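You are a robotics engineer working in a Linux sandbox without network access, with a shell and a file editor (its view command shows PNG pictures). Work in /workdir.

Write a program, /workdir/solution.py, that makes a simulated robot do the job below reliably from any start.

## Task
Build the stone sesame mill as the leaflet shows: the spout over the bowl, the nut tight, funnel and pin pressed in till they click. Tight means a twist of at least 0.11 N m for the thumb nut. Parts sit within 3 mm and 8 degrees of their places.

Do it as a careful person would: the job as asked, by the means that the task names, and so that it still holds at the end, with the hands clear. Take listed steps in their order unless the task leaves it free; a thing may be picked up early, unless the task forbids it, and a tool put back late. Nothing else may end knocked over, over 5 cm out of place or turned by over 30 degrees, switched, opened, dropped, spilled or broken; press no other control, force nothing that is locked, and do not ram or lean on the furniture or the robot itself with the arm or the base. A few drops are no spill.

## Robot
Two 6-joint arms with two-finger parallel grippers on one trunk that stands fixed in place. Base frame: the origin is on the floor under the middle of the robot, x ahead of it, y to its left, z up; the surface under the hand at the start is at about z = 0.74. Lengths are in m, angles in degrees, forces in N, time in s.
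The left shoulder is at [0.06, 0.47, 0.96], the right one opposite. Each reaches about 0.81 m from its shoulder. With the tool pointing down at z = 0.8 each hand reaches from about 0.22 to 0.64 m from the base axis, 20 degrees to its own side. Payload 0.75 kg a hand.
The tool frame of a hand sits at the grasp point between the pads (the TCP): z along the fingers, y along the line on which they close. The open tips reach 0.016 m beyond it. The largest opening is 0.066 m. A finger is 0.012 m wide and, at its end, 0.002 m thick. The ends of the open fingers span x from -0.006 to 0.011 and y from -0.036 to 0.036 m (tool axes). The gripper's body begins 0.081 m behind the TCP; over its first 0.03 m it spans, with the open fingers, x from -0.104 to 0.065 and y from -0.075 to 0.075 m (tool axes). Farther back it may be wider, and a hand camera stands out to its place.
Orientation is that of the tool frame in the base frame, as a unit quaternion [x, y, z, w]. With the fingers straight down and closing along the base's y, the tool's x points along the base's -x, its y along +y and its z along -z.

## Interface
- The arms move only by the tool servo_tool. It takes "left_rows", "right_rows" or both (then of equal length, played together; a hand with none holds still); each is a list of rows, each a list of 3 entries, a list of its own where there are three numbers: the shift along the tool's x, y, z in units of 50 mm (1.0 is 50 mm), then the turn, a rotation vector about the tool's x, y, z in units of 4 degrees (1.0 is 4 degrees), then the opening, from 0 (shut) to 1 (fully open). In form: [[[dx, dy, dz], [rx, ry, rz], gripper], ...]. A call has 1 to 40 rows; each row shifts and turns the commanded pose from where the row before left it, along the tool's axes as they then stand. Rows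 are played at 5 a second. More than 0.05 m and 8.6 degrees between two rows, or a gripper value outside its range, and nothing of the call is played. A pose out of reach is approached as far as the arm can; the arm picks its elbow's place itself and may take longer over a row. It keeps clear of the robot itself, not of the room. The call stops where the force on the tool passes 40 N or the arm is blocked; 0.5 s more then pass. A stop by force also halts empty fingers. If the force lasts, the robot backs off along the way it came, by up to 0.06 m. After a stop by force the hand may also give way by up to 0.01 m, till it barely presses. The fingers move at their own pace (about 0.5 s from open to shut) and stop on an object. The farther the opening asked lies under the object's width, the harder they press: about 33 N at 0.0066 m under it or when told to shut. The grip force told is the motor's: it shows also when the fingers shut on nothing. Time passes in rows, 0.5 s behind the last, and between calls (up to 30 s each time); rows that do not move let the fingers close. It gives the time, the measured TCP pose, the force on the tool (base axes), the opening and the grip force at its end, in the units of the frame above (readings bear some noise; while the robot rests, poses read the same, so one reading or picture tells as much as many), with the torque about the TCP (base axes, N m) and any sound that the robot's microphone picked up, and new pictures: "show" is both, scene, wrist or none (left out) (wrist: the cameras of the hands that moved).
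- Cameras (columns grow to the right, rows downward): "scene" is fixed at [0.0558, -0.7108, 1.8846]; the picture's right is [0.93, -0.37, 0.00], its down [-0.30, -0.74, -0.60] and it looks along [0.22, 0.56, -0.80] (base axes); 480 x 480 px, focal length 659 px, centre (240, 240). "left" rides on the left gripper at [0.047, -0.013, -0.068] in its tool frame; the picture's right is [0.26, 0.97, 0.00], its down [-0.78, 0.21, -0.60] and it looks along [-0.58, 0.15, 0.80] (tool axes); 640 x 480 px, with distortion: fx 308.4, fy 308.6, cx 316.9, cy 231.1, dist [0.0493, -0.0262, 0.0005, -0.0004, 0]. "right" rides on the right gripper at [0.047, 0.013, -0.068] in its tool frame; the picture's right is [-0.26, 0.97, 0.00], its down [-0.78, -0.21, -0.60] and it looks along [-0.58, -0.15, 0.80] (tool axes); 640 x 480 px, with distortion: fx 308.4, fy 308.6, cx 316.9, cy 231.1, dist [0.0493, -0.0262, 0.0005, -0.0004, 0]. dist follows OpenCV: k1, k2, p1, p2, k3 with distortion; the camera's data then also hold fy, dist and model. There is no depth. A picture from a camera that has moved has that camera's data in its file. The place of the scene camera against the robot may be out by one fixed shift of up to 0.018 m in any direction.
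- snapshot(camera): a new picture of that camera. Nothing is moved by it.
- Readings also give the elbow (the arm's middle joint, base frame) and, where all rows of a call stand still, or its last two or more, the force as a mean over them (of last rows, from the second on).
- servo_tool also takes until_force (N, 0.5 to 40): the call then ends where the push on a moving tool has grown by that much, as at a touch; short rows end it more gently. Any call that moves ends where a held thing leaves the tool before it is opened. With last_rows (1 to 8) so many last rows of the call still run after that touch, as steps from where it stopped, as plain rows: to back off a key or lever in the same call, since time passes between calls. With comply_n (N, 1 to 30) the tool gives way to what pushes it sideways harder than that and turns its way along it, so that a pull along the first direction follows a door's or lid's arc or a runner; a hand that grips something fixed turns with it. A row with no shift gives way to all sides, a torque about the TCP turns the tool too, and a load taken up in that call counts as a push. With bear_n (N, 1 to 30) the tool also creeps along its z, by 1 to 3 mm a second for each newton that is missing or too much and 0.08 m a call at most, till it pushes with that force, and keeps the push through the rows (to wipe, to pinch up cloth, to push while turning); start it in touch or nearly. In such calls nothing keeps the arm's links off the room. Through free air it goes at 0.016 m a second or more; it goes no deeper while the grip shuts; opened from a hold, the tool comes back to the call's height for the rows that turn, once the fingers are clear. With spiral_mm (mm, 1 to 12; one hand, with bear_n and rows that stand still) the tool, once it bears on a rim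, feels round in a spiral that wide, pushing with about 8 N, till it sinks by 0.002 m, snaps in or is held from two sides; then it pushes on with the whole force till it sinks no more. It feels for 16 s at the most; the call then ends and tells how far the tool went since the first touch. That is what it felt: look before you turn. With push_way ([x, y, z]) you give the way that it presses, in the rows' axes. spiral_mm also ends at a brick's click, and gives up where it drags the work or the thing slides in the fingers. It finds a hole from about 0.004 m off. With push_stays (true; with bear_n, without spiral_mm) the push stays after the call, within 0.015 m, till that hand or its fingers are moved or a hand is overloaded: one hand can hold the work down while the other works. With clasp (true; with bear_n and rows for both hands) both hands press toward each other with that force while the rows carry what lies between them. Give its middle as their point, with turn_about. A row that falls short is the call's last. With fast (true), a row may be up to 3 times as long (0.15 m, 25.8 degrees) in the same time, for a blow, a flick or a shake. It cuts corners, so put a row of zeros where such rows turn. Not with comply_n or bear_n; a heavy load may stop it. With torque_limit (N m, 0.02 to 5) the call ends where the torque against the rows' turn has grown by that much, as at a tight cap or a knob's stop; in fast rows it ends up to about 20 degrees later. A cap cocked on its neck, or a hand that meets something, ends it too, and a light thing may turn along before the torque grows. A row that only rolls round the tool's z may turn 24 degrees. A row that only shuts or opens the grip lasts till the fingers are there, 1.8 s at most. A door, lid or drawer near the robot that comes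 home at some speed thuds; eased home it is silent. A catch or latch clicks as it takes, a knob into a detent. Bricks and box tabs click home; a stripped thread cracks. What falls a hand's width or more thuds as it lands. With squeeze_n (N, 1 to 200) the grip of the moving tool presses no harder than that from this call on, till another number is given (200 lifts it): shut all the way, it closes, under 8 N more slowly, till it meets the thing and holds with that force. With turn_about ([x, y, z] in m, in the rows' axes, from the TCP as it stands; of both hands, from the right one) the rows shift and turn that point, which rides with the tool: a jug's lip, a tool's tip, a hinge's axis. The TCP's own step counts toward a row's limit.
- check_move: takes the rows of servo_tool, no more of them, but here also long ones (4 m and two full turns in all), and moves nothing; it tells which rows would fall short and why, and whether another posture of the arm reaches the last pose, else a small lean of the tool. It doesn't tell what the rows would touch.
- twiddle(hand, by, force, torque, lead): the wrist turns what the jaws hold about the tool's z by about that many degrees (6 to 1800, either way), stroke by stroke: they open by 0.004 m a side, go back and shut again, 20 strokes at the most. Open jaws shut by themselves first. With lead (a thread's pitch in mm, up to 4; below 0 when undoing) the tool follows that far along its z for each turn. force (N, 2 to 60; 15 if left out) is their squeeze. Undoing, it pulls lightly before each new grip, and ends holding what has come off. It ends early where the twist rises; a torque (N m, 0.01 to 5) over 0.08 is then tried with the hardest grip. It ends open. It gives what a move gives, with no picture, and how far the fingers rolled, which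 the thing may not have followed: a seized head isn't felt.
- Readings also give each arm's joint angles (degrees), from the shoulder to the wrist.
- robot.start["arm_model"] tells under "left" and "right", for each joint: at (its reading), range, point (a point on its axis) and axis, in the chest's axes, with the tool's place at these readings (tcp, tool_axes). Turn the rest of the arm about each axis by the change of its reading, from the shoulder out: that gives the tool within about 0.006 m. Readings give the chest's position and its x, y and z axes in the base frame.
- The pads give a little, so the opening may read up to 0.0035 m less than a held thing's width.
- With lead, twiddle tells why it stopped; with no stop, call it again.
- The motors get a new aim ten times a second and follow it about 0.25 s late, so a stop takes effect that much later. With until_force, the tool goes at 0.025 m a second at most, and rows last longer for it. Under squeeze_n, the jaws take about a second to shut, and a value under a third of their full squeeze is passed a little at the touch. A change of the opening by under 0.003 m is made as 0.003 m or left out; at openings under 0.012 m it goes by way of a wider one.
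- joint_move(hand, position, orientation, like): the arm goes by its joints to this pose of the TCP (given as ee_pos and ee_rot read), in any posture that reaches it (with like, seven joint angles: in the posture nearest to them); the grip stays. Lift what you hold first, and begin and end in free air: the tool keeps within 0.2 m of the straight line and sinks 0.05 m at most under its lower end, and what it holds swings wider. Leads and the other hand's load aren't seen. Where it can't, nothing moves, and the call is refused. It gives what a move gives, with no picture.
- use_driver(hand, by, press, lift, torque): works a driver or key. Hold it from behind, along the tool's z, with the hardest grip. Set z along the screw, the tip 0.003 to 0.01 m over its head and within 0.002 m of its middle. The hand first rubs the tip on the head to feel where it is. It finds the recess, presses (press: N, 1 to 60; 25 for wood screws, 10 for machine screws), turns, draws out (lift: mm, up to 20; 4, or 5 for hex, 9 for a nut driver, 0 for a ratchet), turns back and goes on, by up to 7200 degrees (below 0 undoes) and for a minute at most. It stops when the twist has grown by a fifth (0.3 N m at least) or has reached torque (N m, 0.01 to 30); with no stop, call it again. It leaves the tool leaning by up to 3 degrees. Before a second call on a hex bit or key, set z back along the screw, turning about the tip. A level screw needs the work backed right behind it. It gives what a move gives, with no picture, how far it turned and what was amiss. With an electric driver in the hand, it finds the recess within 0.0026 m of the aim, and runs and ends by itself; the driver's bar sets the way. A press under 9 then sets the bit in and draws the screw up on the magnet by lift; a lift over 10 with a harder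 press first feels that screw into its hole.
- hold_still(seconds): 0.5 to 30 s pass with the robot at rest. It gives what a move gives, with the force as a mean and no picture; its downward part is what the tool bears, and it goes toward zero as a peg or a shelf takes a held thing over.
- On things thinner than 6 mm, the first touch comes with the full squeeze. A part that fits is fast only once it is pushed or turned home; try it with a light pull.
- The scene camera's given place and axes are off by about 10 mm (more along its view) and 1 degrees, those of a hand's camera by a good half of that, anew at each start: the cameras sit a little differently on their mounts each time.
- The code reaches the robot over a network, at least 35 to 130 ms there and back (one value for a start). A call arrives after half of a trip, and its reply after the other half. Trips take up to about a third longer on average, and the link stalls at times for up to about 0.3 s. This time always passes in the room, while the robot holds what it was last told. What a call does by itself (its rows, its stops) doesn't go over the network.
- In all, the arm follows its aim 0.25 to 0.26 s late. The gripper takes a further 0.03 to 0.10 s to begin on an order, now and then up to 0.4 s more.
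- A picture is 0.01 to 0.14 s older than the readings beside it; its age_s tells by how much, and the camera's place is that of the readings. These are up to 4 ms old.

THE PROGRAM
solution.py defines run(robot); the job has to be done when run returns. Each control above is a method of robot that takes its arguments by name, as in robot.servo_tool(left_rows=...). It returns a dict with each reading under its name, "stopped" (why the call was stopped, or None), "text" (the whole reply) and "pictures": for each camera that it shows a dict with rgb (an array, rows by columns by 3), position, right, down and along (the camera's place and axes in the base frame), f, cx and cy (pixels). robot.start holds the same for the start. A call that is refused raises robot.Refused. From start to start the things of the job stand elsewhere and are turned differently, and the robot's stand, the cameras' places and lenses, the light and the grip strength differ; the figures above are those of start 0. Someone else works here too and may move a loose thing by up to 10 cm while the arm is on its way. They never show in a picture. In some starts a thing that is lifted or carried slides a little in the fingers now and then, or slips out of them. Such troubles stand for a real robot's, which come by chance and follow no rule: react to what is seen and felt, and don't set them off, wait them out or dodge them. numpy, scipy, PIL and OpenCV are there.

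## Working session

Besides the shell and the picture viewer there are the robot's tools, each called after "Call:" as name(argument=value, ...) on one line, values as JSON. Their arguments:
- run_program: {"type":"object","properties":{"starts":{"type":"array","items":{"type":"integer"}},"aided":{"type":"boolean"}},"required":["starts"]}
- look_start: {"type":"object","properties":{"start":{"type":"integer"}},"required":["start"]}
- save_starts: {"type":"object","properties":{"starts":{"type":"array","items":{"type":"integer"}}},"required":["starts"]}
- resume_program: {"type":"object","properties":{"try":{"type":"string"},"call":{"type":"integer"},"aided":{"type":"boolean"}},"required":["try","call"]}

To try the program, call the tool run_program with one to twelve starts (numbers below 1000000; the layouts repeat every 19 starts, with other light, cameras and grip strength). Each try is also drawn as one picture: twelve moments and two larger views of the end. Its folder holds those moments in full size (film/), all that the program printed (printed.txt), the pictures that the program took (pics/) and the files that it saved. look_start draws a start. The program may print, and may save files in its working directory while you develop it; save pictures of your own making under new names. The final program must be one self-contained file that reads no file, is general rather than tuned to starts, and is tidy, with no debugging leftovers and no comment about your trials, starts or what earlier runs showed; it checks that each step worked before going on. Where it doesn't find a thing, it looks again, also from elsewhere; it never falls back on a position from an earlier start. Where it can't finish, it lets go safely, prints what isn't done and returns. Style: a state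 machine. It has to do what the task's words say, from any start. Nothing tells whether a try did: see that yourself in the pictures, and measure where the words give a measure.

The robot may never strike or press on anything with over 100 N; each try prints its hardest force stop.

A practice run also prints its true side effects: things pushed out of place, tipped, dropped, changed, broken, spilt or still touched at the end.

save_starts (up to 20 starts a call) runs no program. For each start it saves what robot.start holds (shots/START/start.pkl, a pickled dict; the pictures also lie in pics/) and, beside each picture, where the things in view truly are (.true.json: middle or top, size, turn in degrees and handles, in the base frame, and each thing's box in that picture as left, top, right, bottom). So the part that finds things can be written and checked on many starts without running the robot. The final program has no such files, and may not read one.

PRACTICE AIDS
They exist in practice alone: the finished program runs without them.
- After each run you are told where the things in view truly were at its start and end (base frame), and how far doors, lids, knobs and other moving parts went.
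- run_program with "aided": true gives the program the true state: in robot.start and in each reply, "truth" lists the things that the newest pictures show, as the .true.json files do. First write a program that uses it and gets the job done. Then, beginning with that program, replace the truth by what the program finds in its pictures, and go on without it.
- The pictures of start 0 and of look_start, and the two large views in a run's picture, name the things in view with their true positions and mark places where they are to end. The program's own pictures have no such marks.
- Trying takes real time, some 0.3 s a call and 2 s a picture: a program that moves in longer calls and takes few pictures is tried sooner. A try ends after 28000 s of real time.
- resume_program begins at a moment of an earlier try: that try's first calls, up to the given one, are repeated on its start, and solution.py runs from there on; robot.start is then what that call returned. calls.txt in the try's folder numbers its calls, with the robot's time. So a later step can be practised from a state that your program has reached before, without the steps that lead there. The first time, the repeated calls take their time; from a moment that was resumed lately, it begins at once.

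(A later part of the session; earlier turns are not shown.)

```bash
cd /workdir; cat src/55_scene.py src/60_plan.py src/70_work.py
```

```text
# ---------------------------------------------------------------- what stands where

LEAFLET_SLOPE, LEAFLET_WIDTH = 1.73, 0.43
# The robot itself: how far the trunk extends ahead and aside, and the columns under the shoulders.
TRUNK, COLUMN_RADIUS, REACH = (0.17, 0.3), 0.09, 0.73


def disc(radius):
    return cv2.getStructuringElement(cv2.MORPH_ELLIPSE, (2 * round(radius / CELL) + 1,) * 2)


class Scene:
    """The poses of the things, the extent of the table and the height of whatever else stands about."""

    def __init__(self):
        self.poses = {}
        self.spots = area_spots(CELL, TABLE_TOP)
        self.table = np.ones(self.spots.shape[:2], bool)
        self.clutter = np.zeros(self.spots.shape[:2], np.float32)

    @property
    def boards(self):
        return {kind: self.poses[kind] for kind in (fittings_board, stone_board) if kind in self.poses}

    def supposing(self, kind, pose):
        """A copy of the scene with one thing put elsewhere, or left out."""
        other = copy.copy(self)
        other.poses = {k: p for k, p in {**self.poses, kind: pose}.items() if p is not None}
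        return other

    def ground(self, points):
        """The height of the table or the board under each point."""
        tops = [np.where(on_slab(kind, pose, points), pose.p[2] + 8 * MM, 0.0) for kind, pose in self.boards.items()]
        return np.max(tops + [np.full(points.shape[:-1], self.level)], 0)

    @property
    def level(self):
        return np.median([self.poses[kind].p[2] for kind in FIXED if kind in self.poses] or [TABLE_TOP])

    def hover(self, kind, pose):
        """How far a part's lowest point is above the ground."""
        points = pose.place(kind.shape.points)
        return (points[:, 2] - self.ground(points)).min()

    def distances(self, point):
        return np.linalg.norm(self.spots[..., :2] - point[:2], axis=-1)

    def map_table(self, mosaic):
        """The table is the hull of the largest stretch of plain grey."""
        plain = (mosaic.chance(TABLE_TONE, {}) > 0.5) & (np.hypot(*mosaic.edges) < 0.3)
        labels, _ = ndimage.label(cv2.morphologyEx(np.uint8(plain), cv2.MORPH_OPEN, disc(4 * MM)))
        sizes = np.bincount(labels.ravel())[1:]
        cells = np.argwhere(np.isin(labels, 1 + np.flatnonzero(sizes > 0.15 * sizes.max())))
        hull = cv2.fillConvexPoly(np.zeros(plain.shape, np.uint8), cv2.convexHull(np.int32(cells[:, ::-1])), 1)
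        self.table = cv2.dilate(hull, disc(6 * MM)) > 0

    def map_clutter(self, marks):
        """Raises a slope under each leaflet that the surface marks show, and a wall beside the table."""
        beside = (cv2.dilate(np.uint8(self.table), disc(15 * MM)) == 0) & (self.spots[..., 0] > 0.3)
        self.clutter = np.where(beside, 0.81, 0.0)
        marks = marks[(marks[:, 2] > 0.8) & (marks[:, 2] < 1.05) & (marks[:, 0] > 0.5) & (marks[:, 0] < 1.0)]
        marks = marks[np.linalg.norm((marks - self.poses[base].p)[:, :2], axis=1) > 0.06]
        while len(marks) >= 12:
            frames = about_z(np.arange(-40.0, 41.0))
            feet = frames[:, :2, 0] @ marks[:, :2].T - (marks[:, 2] - TABLE_TOP) / LEAFLET_SLOPE
            votes = np.array([(np.abs(row[:, None] - row) < 4 * MM).sum(1) for row in feet])
            best, mark = np.unravel_index(votes.argmax(), votes.shape)
            if votes.max() < 12:
                break
            across = (marks @ frames[best])[:, 1]
            on_sheet = across[np.abs(feet[best] - feet[best, mark]) < 4 * MM]
            first, last = np.percentile(on_sheet[np.abs(on_sheet - np.median(on_sheet)) < 0.3], [2, 98])
            low, high = min(last - LEAFLET_WIDTH, first) - 0.02, max(first + LEAFLET_WIDTH, last) + 0.02
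            depth, side, _ = np.moveaxis(self.spots @ frames[best], -1, 0)
            slope = TABLE_TOP + np.minimum(LEAFLET_SLOPE * (depth - feet[best, mark] + 3 * MM), 0.3)
            self.clutter = np.maximum(self.clutter, slope * (side > low) * (side < high))
            marks = marks[(across < first - 0.08) | (across > last + 0.08)]

    def gaps(self, points):
        """Distances from points to the nearest obstacle, up to some centimetres."""
        gaps = np.minimum(points[:, 2] - self.level, 0.5 * (points[:, 2] - self.clutter[cells_of(points)]))
        gaps = np.minimum(gaps, np.maximum(points[:, 0] - TRUNK[0], np.abs(points[:, 1]) - TRUNK[1]))
        for shoulder in SHOULDER.values():
            gaps = np.minimum(gaps, np.hypot(*(points - shoulder)[:, :2].T) - COLUMN_RADIUS)
        for kind, pose in self.poses.items():
            size = np.hypot(kind.shape.extent, kind.shape.height / 2) + 0.025
            top = max(pose.p[2], pose.place([0, 0, kind.shape.height])[2]) + 0.05
            near = np.flatnonzero(points[:, 2] < top)
            near = near[(np.abs(points[near, :2] - middle_of(kind, pose)[:2]) < size).all(1)]
            gaps[near] = np.minimum(gaps[near], kind.shape.gap(pose.local(points[near])))
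        return gaps

    def clearance(self, poses, cloud):
        """For each of a stack of poses, the room left round a cloud of points (x, y, z, margin) that rides on it."""
        points = poses.place(cloud[:, :3])
        return (self.gaps(points.reshape(-1, 3)).reshape(points.shape[:2]) - cloud[:, 3]).min(1)

    def lodgings(self, kind, point):
        """How a flat part would lie at places round a point: on what is there, and as low as it can."""
        near = self.distances(point) < kind.shape.extent + 0.05
        relief, rest = np.full(near.shape, self.level), self.supposing(kind, None)
        for level in self.level + np.arange(0, 0.18, 2 * MM):
            inside = rest.gaps(self.spots[near] * [1, 1, 0] + level * UP) < 0.5 * MM
            relief[near] = np.where(inside, level, relief[near])
        rotations = np.array([about_z(heading) @ about_y(tilt) for tilt in range(0, 50, 4) for heading in range(0, 360, 20)])
        poses = Pose(-rotations[..., 2] * kind.shape.height / 2, rotations)
        clouds = poses.place(kind.shape.points[np.hypot(*kind.shape.points.T[:2]) <= kind.shape.radius])
        for shift in itertools.product(np.arange(-33, 34, 11) * MM, repeat=2):
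            middle = np.r_[point[:2] + shift, 0]
            heights = (relief[cells_of(clouds + middle)] - clouds[..., 2]).max(1)
            yield poses[heights.argmin()].moved(middle + heights.min() * UP)

    def room_for(self, kind):
        """The cells in which the middle of a thing may lie, given where the others are."""
        in_reach = np.min([self.distances(shoulder) for shoulder in SHOULDER.values()], 0) < REACH
        allowed = self.table & in_reach & (self.clutter < TABLE_TOP + 0.015)
        for other, pose in self.poses.items():
            if other is not kind and other in FIXED and (kind in FIXED or other is base):
                allowed &= ~on_slab(other, pose, self.spots, 0.05 if kind in FIXED else 0.0)
            elif other is not kind and other in LOOSE and kind in LOOSE:
                allowed &= self.distances(middle_of(other, pose)) > other.shape.radius + 0.5 * kind.shape.radius
        return allowed

    def free_spots(self, kind):
        """Places on flat ground with room for a part, the roomiest and handiest first."""
        ground = self.ground(self.spots)
        taken = self.supposing(kind, None).gaps(np.dstack([self.spots[..., :2], ground + 6 * MM]).reshape(-1, 3)) < 2 * MM
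        room = ndimage.distance_transform_edt(np.pad(self.table & ~taken.reshape(ground.shape), 1))[1:-1, 1:-1] * CELL
        step = ndimage.distance_transform_edt(ndimage.morphological_gradient(ground, 3) < 4 * MM) * CELL
        size = max(kind.shape.radius, kind.shape.height / 2)
        foot = size if kind.tilts[0] else kind.shape.outline[1, 0]
        merit = np.minimum(room - size, 0.06) - 0.1 * self.distances(self.poses[base].p) - (step < foot + 5 * MM)
        spots = []
        while len(spots) < 5 and merit.max() > -0.025:
            spots.append(self.spots[np.unravel_index(merit.argmax(), merit.shape)])
            merit[self.distances(spots[-1]) < 0.08] = -1
        return spots


# ---------------------------------------------------------------- planning grasps and views

HEADINGS = np.arange(0, 360, 10)
PAD_MIDDLE = 3 * MM
SIGHT = unit([-0.42, 0.0, 0.91])


def box_points(x0, x1, half_width, z0, z1):
    axes = [np.linspace(a, b, int(abs(b - a) / 14) + 2) for a, b in ((x0, x1), (-half_width, half_width), (z0, z1))]
    x, y, z = (grid.ravel() for grid in np.meshgrid(*axes))
    return np.c_[x, y, z][(x == x0) | (x == x1) | (np.abs(y) == half_width) | (z == z0)]


# The gripper's rail, its camera, the bracket opposite the camera and the wrist.
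BODY = np.vstack([box_points(-20, 20, 76, -70, -97), box_points(20, 67, 28, -66, -90), box_points(-110, -30, 27, -93, -120)]
                 + [ring(45, z, count=10) for z in (-130, -170, -210)]) * MM


def hand_cloud(width):
    """Points on the fingers and the gripper's body, each with the room that it needs."""
    corners = finger_corners(width, np.array([16.5, 13, 9, 4, -1, -7, -13, -20, -28, -36, -44, -53, -62]))
    corners[..., 1] = np.clip(corners[..., 1], -width / 2 - 0.033, width / 2 + 0.033)
    fingers = np.concatenate([corners, (corners + corners[:, :, [1, 3, 0, 2]]) / 2], 2).reshape(-1, 3)
    return np.vstack([np.c_[fingers, 1 * MM + 0.06 * (16.5 * MM - fingers[:, 2])], np.c_[BODY, np.full(len(BODY), 7 * MM)]])


@dataclass(frozen=True)
class Hold:
    """How a part is held: with the fingers closing across its axis on a band of this width.

    `spots` pair a height on its axis with the tool z that meets it, in mm, the best first;
    `leans` are the angles between axis and fingers; `squeeze` and `weight` are in N. To press, the hand
    goes down by `plunge` from there, and leaning fingers meet the axis with their leading corners.
    """
    width: float
    spots: tuple
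    leans: tuple
    squeeze: float
    weight: float = 0.0
    plunge: float = 0.0
    leeway: float = 0.011

    @property
    def opening(self):
        return min(self.width + self.leeway, FULL_OPENING)

    @cached_property
    def grasps(self):
        """Tool poses in the part's frame, by style and heading."""
        styles = [(height * MM * UP, [PAD_MIDDLE + 0.12 * MM * lean * bool(self.plunge), 0, depth * MM], leaning(HEADINGS, lean))
                  for height, depth in self.spots for lean in self.leans]
        return Pose(np.concatenate([spot - axes @ pad for spot, pad, axes in styles]), np.concatenate([axes for *_, axes in styles]))

    @cached_property
    def drawbacks(self):
        """What speaks against each style."""
        return np.array([0.1 * rank + 0.004 * abs(lean) + 0.1 * (lean < 0) for rank in range(len(self.spots)) for lean in self.leans])


STEEP = (0, 10, 20, 28, 35, 40, 45, 50, 55, 60, -15, -28)
FLAT = STEEP + (66, 73, -40, -48, -56)
ANY = FLAT + (85, 100, 115, -70, -90, -110)
HOLDS = {
    bowl: Hold(0.058, ((32, 4), (32, 8)), STEEP, 20, 0.6),
    pan: Hold(0.0396, ((11.5, 14), (13, 14)), STEEP, 200, 2.5),
    bed: Hold(0.0302, ((32, 13), (33.5, 13)), STEEP, 200, 5.0),
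    runner: Hold(0.040, ((36.5, 12), (38.5, 12)), STEEP, 200, 6.0),
    collar: Hold(0.026, ((8, 13), (9.5, 13)), STEEP, 20),
    nut: Hold(0.030, ((10, 11), (12, 13)), STEEP, 20),
    funnel: Hold(0.0334, ((38, 9), (38, 12.5)), ANY, 20),
    pin: Hold(0.010, ((30, 12.5), (34, 14.5), (44, 13.5), (24, 13.5), (6, 13)), ANY, 200),
    grip: Hold(0.0222, ((33, 8), (36, 12)), FLAT, 20),
}
# Friction doesn't bear the push: the open fingers wedge in the funnel's mouth, and slide onto the pin's flange.
PRESSES = {funnel: Hold(0.004, ((51.5, 11),), STEEP, 0, plunge=9 * MM),
           pin: Hold(0.010, ((22, 14.5), (25, 14.5)), STEEP, 200, plunge=3 * MM, leeway=0.02)}


@dataclass
class Move:
    """One carrying of a part. `grasp` is the tool in the part's frame; `taken` and `held` are the part in the
    tool's frame, as the fingers shut on it and as it was last seen."""
    worth: float
    arm: Arm
    grasp: Pose
    goal: Pose
    to_seat: bool = True
    taken: Pose = None
    held: Pose = None


def squared(kind, pose):
    """A round part's pose, turned about its own axis so that its y is level."""
    if kind.period:
        return pose
    return Pose(pose.p, about_z(bearing(pose.axis)) @ about_y(angle_between(pose.axis, UP)))


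def spins(kind):
    """The turns about its axis with which a part may be put down. The runner can be turned once it is on."""
    return np.arange(0, 360, 10 if kind is runner else kind.period or 10)


def eased(count):
    """Shares from 0 to 1 in so many steps, short ones at both ends."""
    return (1 - np.cos(np.linspace(0, np.pi, count + 1))) / 2


class Planner:
    """Chooses grasps, views and routes. `whim` blurs its ranking, so that what has failed is tried another way."""

    def __init__(self, arms, scene):
        self.arms, self.scene = arms, scene
        self.whim, self.random = 0.0, np.random.default_rng(0)

    def rise(self, kind, pose):
        """How far a part has to be lifted from a pose to be free of all beneath it."""
        points, rest = pose.place(kind.shape.points), self.scene.supposing(kind, None)
        blocked = [lift for lift in np.arange(0.03, 0.16, 0.004) if rest.gaps(points + lift * UP).min() < 0.014]
        return max(blocked, default=0.03) + 0.004

    def merits(self, kind, pose, grasps, hold):
        """How well each arm can take or leave a part at a pose with each grasp; below 0 where it can't.

        A stretched elbow mistakes its own friction for force, the more so under load.
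        """
        rise, hover = self.rise(kind, pose), self.scene.hover(kind, pose)
        pose = pose.moved(-hover * UP) if abs(hover) < 4 * MM else pose
        tools, reach = pose @ grasps, []
        for arm in self.arms:
            low, high = arm.joints_for(tools), arm.joints_for(tools.moved(rise * UP))
            ease = np.minimum(np.minimum(joint_margin(low), joint_margin(high)) / 15,
                              (np.minimum(low, high)[:, 2] - JOINT_LOW[2]) / (25 + 5 * hold.weight))
            reach.append(np.where(np.abs(low - high).max(1) < 50, np.minimum(ease, 1), -1))
        reach = np.array(reach)
        room = np.where(reach.max(0) > 0, 2.5 * MM, -1.0)
        there, gone, wide = self.scene.supposing(kind, pose), self.scene.supposing(kind, None), hand_cloud(hold.opening)
        for scene, cloud, lift in ((there, wide[:16], 0.0), (there, wide[::7], 0.0), (there, wide, 0.0), (there, wide, 0.01),
                                   (there, wide, 0.025), (gone, hand_cloud(hold.width if hold.squeeze else hold.opening), -hold.plunge)):
            chosen = np.flatnonzero(room > 0)
            if len(chosen):
                room[chosen] = np.minimum(room[chosen], scene.clearance(tools[chosen].moved(lift * UP), cloud))
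        merits = 1 + np.sqrt(np.abs(room) / (2.5 * MM)) + np.sqrt(np.abs(reach)) + self.whim * self.random.random(reach.shape)
        return np.where((room > 0) & (reach > 0), merits, -9)

    def options(self, kind, pose, holds=HOLDS):
        """The merits of a part's usual grasps, by arm, style and heading."""
        return self.merits(kind, pose, holds[kind].grasps, holds[kind]).reshape(2, -1, len(HEADINGS))

    def pair(self, kind, taking, leaving, goal):
        """The best move to a goal, given the options at both ends."""
        leaving = np.stack([np.roll(leaving, -spin // 10, 2) for spin in spins(kind)], -1)
        worth = taking[..., None] + leaving - HOLDS[kind].drawbacks[:, None, None]
        worth -= 0.002 * np.abs(wrapped(spins(kind), kind.period or 10))
        arm, style, heading, k = np.unravel_index(worth.argmax(), worth.shape)
        return Move(worth.max(), self.arms[arm], HOLDS[kind].grasps[style * len(HEADINGS) + heading],
                    goal @ upright([0, 0, 0], spins(kind)[k]))

    def stopovers(self, kind):
        """Poses in which a part can be put down for a while."""
        for x, y, _ in self.scene.free_spots(kind):
            for heading in range(0, kind.period or (360 if kind.tilts[0] else 1), 60):
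                pose = resting(kind, about_z(heading) @ about_y(kind.tilts[0]), x, y)
                pose = pose.moved(-self.scene.hover(kind, pose) * UP)
                if self.scene.supposing(kind, None).gaps(pose.moved(0.01 * UP).place(kind.shape.points)).min() > 7 * MM:
                    yield pose

    def move(self, kind, seat):
        """The next move of a part: to its seat, or else to a stopover from which that can be done."""
        taking, leaving = self.options(kind, self.scene.poses[kind]), self.options(kind, seat)
        best = self.pair(kind, taking, leaving, seat)
        for stopover in self.stopovers(kind) if taking.max() > 0 and leaving.max() > 0 else ():
            if best.worth > (3.6 if best.to_seat else 4.2):
                break
            there = self.options(kind, stopover)
            first = self.pair(kind, taking, there, stopover)
            worth = min(first.worth, self.pair(kind, there, leaving, seat).worth - 0.8)
            best = max(best, replace(first, worth=worth, to_seat=False), key=lambda move: move.worth)
        return best if best.worth > 0 else None

    def leaving(self, kind, move, goal):
        """The move changed to end at a goal, for the part as it now lies in the hand, or None."""
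        turns = spins(kind)
        grasps = Pose(np.zeros((len(turns), 3)), about_z(turns)) @ move.held.inverse()
        merits = self.merits(kind, goal, grasps, HOLDS[kind])[self.arms.index(move.arm)] - 0.004 * np.abs(wrapped(turns))
        return replace(move, goal=goal @ upright([0, 0, 0], turns[merits.argmax()])) if merits.max() > 0 else None

    def pressing(self, kind):
        """The arm and the grasp that yield least in pressing a part home."""
        pose, hold, choices = self.scene.poses[kind], PRESSES[kind], []
        for arm, merits in zip(self.arms, self.options(kind, pose, PRESSES) - hold.drawbacks[:, None]):
            for k in np.flatnonzero(merits > 0):
                q = arm.joints_for(pose @ hold.grasps[k])
                choices.append((merits.flat[k] - np.sum((arm.give(q, push=20) / 5) ** 2) - 0.02 * max(55 - q[2], 0), arm, hold.grasps[k]))
        if not choices:
            raise Trouble(f"no hand can press the {kind.name}")
        return max(choices, key=lambda choice: choice[0])[1:]

    def stroke(self, kind):
        """The arm and the run of tool poses, in the part's frame, that turn it farthest clockwise; or None."""
        pose, grasps, count = self.scene.poses[kind], HOLDS[kind].grasps, len(HEADINGS)
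        runs = []
        for arm, options in zip(self.arms, self.options(kind, pose)):
            postures = arm.joints_for(pose @ grasps)
            for style, first in np.argwhere(options > 2.2):
                run = style * count + (first - np.arange(13)) % count
                good = (options.ravel()[run] > 2.2) & (np.abs(np.diff(postures[run], axis=0, prepend=postures[run[:1]])).max(1) < 25)
                run = run[:np.argmin(np.r_[good, False])]
                runs.append((len(run) + 6 * (options.ravel()[run].min() - HOLDS[kind].drawbacks[style]), arm, grasps[run]))
        return max(runs, key=lambda run: run[0])[1:] if runs else None

    def vantages(self, arm, target, distance, wishes):
        """For each wished heading (from the arm's own) and lean, the nearest free tool pose that shows the target."""
        headings, leans, scales = (grid.ravel() for grid in np.meshgrid(np.arange(-90, 91, 10), np.arange(-25, 56, 5), [1, 1.25, 1.6]))
        axes = leaning(bearing(target - SHOULDER[arm.side]) + headings, leans)
        tools = Pose(target - (axes @ (CAMERA_PLACE[arm.side] + distance * scales[:, None] * SIGHT)[..., None])[..., 0], axes)
        postures = arm.joints_for(tools)
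        free = np.flatnonzero((joint_margin(postures) > 3) & (postures[:, 2] > 30))
        free = free[self.scene.clearance(tools[free], hand_cloud(FULL_OPENING)) > 0.018]
        chosen = [free[np.argmin(np.hypot(headings[free] - heading, leans[free] - lean) + 50 * scales[free])]
                  for heading, lean in wishes if len(free)]
        return [tools[k] for k in dict.fromkeys(chosen)]

    def route(self, arm, end, cloud, scene, pace=1.0):
        """Postures that ease from the present one to another, arching over whatever stands between."""
        shares, routes = eased(int(1.5 * len(arm.between(arm.goal, end))) + 4)[:, None], []
        for height in (0, 2, 4, 7, 10, 14, 19, 25):
            postures = arm.goal + shares * (end - arm.goal) + np.sqrt(np.abs(np.sin(np.pi * shares))) * [0, -height, 0, 0, 0, 0]
            tools = arm.tool_at(postures)
            room = scene.clearance(tools, cloud)
            gone = [np.linalg.norm(tools.p - tools.p[k], axis=1) for k in (0, -1)]
            spare = (room - np.minimum(0.02, np.minimum(room[0] + 0.1 * gone[0], room[-1] + 0.1 * gone[1]))).min()
            routes.append((spare - 0.15 * MM * height, postures, tools))
            if spare > -2 * MM:
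                break
        _, postures, tools = max(routes, key=lambda route: route[0])
        turns = turn_of(tools.R[:-1].swapaxes(1, 2) @ tools.R[1:])
        rows = np.maximum(np.linalg.norm(np.diff(tools.p, axis=0), axis=1) / 0.048, np.linalg.norm(turns, axis=1) / 8.3)
        way = np.r_[0, np.cumsum(rows)]
        marks = way[-1] * eased(int(1.4 * way[-1] / pace) + 3)[1:]
        return np.transpose([np.interp(marks, way, angles) for angles in postures.T])


# ---------------------------------------------------------------- moving about and looking

# Survey poses of the left hand: x, y, heading, lean and sideways tilt. The right hand's are their mirror images.
SURVEY = [(0.34, 0.19, -15, -20, 5), (0.37, 0.12, 65, -15, 20), (0.49, 0.07, 45, -25, 20), (0.51, 0.25, -80, -15, 0),
          (0.47, 0.52, -90, -20, -15), (0.32, 0.5, -85, -25, -10), (0.4, 0.55, -20, -25, 15), (0.36, 0.45, -10, -25, -20),
          (0.31, 0.44, 20, -15, 25)]
SURVEY_POSTURES = [inverse("left", Pose(np.array([x, y, 1.0]), leaning(heading, lean) @ turn([tilt, 0, 0])))
                   for x, y, heading, lean, tilt in SURVEY]
# An idle hand waits here, out of the way and facing the middle of the table.
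PARKED = inverse("left", Pose(np.array([0.27, 0.4, 1.04]), leaning(-58, 28)))
# Small shapes find chance edges easily.
SMALL_DOUBT = 0.12


def convincing(fit, doubt=0.0):
    return fit.support > 0.22 + doubt


class Worker:
    """Moves the arms through free air and keeps the scene up to date from their cameras."""

    def __init__(self, robot):
        self.arms = [Arm(robot, side) for side in ("left", "right")]
        self.scene = Scene()
        self.planner = Planner(self.arms, self.scene)
        self.close_ups, self.troubles, self.dead_ends = [], Counter(), []

    def doubt(self, kind):
        """How much better than large shapes a part has to fit; less so each time that it gave trouble."""
        return max(SMALL_DOUBT - 0.04 * self.troubles[kind], 0.0) * kind.small

    def partner(self, arm):
        return self.arms[1 - self.arms.index(arm)]

    def nearest(self, point):
        return min(self.arms, key=lambda arm: np.linalg.norm(SHOULDER[arm.side] - point))

    def go(self, arm, posture, kind=None, held=None):
        """Moves an arm to a posture, with a part of this kind in its fingers if one is given."""
        cloud = hand_cloud(max(arm.opening, arm.width))
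        if kind:
            cloud = np.vstack([cloud, np.pad(held.place(kind.shape.points), ((0, 0), (0, 1)))])
        if arm.adrift:
            arm.anchor()
        arm.follow(self.planner.route(arm, posture, cloud, self.scene.supposing(kind, None), 0.6 if kind else 1.0), rest=2)
        arm.learn()

    def park(self, arm):
        if np.abs(arm.goal - PARKED * MIRROR[arm.side]).max() > 1:
            arm.opening = FULL_OPENING
            self.go(arm, PARKED * MIRROR[arm.side])

    def travel(self, arm, posture, kind=None, held=None):
        self.park(self.partner(arm))
        self.go(arm, posture, kind, held)

    def look(self, arm, target, distance, wishes):
        views, arm.opening = [], FULL_OPENING
        for tool in self.planner.vantages(arm, target, distance, wishes):
            with suppress(Stopped):
                self.travel(arm, arm.joints_for(tool))
                views.append(arm.snapshot())
        return views

    def look_at(self, arm, kind, pose, lean):
        size = max(kind.shape.radius, 0.4 * kind.shape.height * (kind in LOOSE))
        return self.look(arm, middle_of(kind, pose), 0.11 + 1.2 * size, [(-35, lean), (35, lean)])

    def overview(self):
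        views = []
        for arm, postures in zip(self.arms, (SURVEY_POSTURES, SURVEY_POSTURES[::-1])):
            arm.opening = FULL_OPENING
            for posture in postures:
                self.travel(arm, posture * MIRROR[arm.side])
                views.append(arm.snapshot())
        return views

    def others(self, kind, pose):
        """The things that may hide part of one at this pose."""
        return [(other.shape, place) for other, place in self.scene.poses.items()
                if other is not kind and other.shape.radius and np.linalg.norm((place.p - pose.p)[:2]) < 0.15]

    def refit(self, kind, views, spread, searches=1):
        pose = self.scene.poses[kind]
        fit = fit_shape(kind.shape, pose, in_room(views), spread, self.others(kind, pose), searches)
        plog('   refit', kind.name, 'sup %.2f n %d' % (fit.support, fit.count), 'moved', ((fit.pose.p - pose.p) * 1e3).round(1), turn_of(fit.pose.R @ pose.R.T).round(1))  # DEV
        KEEP.append((kind, fit.pose, views))  # DEV
        return fit

    def inspect(self, kind, guess, arm):
        """Takes a close look at where a loose thing may be; gives its fit there and the views."""
        views = self.look_at(arm, kind, guess, 5)
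        lodgings = self.scene.lodgings(kind, middle_of(kind, guess)) if self.troubles[kind] and kind in (pan, bed, runner) else ()
        fit = fit_resting(kind, guess, in_room(views), self.others(kind, guess), self.scene.hover, lodgings)
        plog('   inspect', kind.name, arm.side, 'sup %.2f' % fit.support, 'moved', ((middle_of(kind, fit.pose) - middle_of(kind, guess)) * 1e3).round(1), 'tilt %.0f' % angle_between(fit.pose.axis, UP), 'yaw %.1f' % bearing(fit.pose.R[:, 0]), 'flecks %.3f' % fleck_depth(fit.pose, in_room(views)) if kind is runner else '', 'hover %.1f' % (1e3 * self.scene.hover(kind, fit.pose)), middle_of(kind, fit.pose).round(4), TRUTH.get(TN[kind], {}).get('centre'), TRUTH.get(TN[kind], {}).get('yaw'))  # DEV
        KEEP.append((kind, fit.pose, views))  # DEV
        return fit, views

    def candidates(self, kind, views, allowed):
        """The likeliest poses of a loose thing in the views, other than at places already looked at in vain."""
        for spot in self.dead_ends:
            allowed = allowed & (self.scene.distances(spot) > 0.025)
        known = [pose.place(other.shape.points) for other, pose in self.scene.poses.items() if other in LOOSE]
        finder = Finder(views, self.scene.boards, known)
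        poses = finder.find(kind, allowed & self.scene.room_for(kind))[:4]
        plog('   seek', kind.name, finder.log)  # DEV
        for pose in poses:
            yield pose
            self.dead_ends.append(middle_of(kind, pose))

    def leads(self, kind, last):
        """Where to look for a loose thing: where it last was, round about there, and on the whole table."""
        if last is not None:
            yield last
            spot = np.r_[middle_of(kind, last)[:2], TABLE_TOP]
            views = self.look(self.nearest(spot), spot, 0.26, [(-50, 0), (0, -15), (50, 0), (0, 20)])
            yield from self.candidates(kind, views, self.scene.distances(spot) < 0.16)
        yield from self.candidates(kind, self.overview(), self.scene.table)

    def search(self, kind, arm=None):
        """The pose of a loose thing, wherever it has got to, or None. If no fit is beyond doubt, the best has to do."""
        last, looks = self.scene.poses.pop(kind, None), [(Fit(None, 0.0, 0), [])]
        for guess in self.leads(kind, last):
            looks.append(self.inspect(kind, guess, arm if arm and guess is last else self.nearest(guess.p)))
            if convincing(looks[-1][0], (SMALL_DOUBT + 0.03 * min(self.troubles[kind], 3)) * kind.small):
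                self.dead_ends = []
                break
        fit, self.close_ups = max(looks, key=lambda look: look[0].support)
        return squared(kind, fit.pose) if convincing(fit, self.doubt(kind)) else None
```

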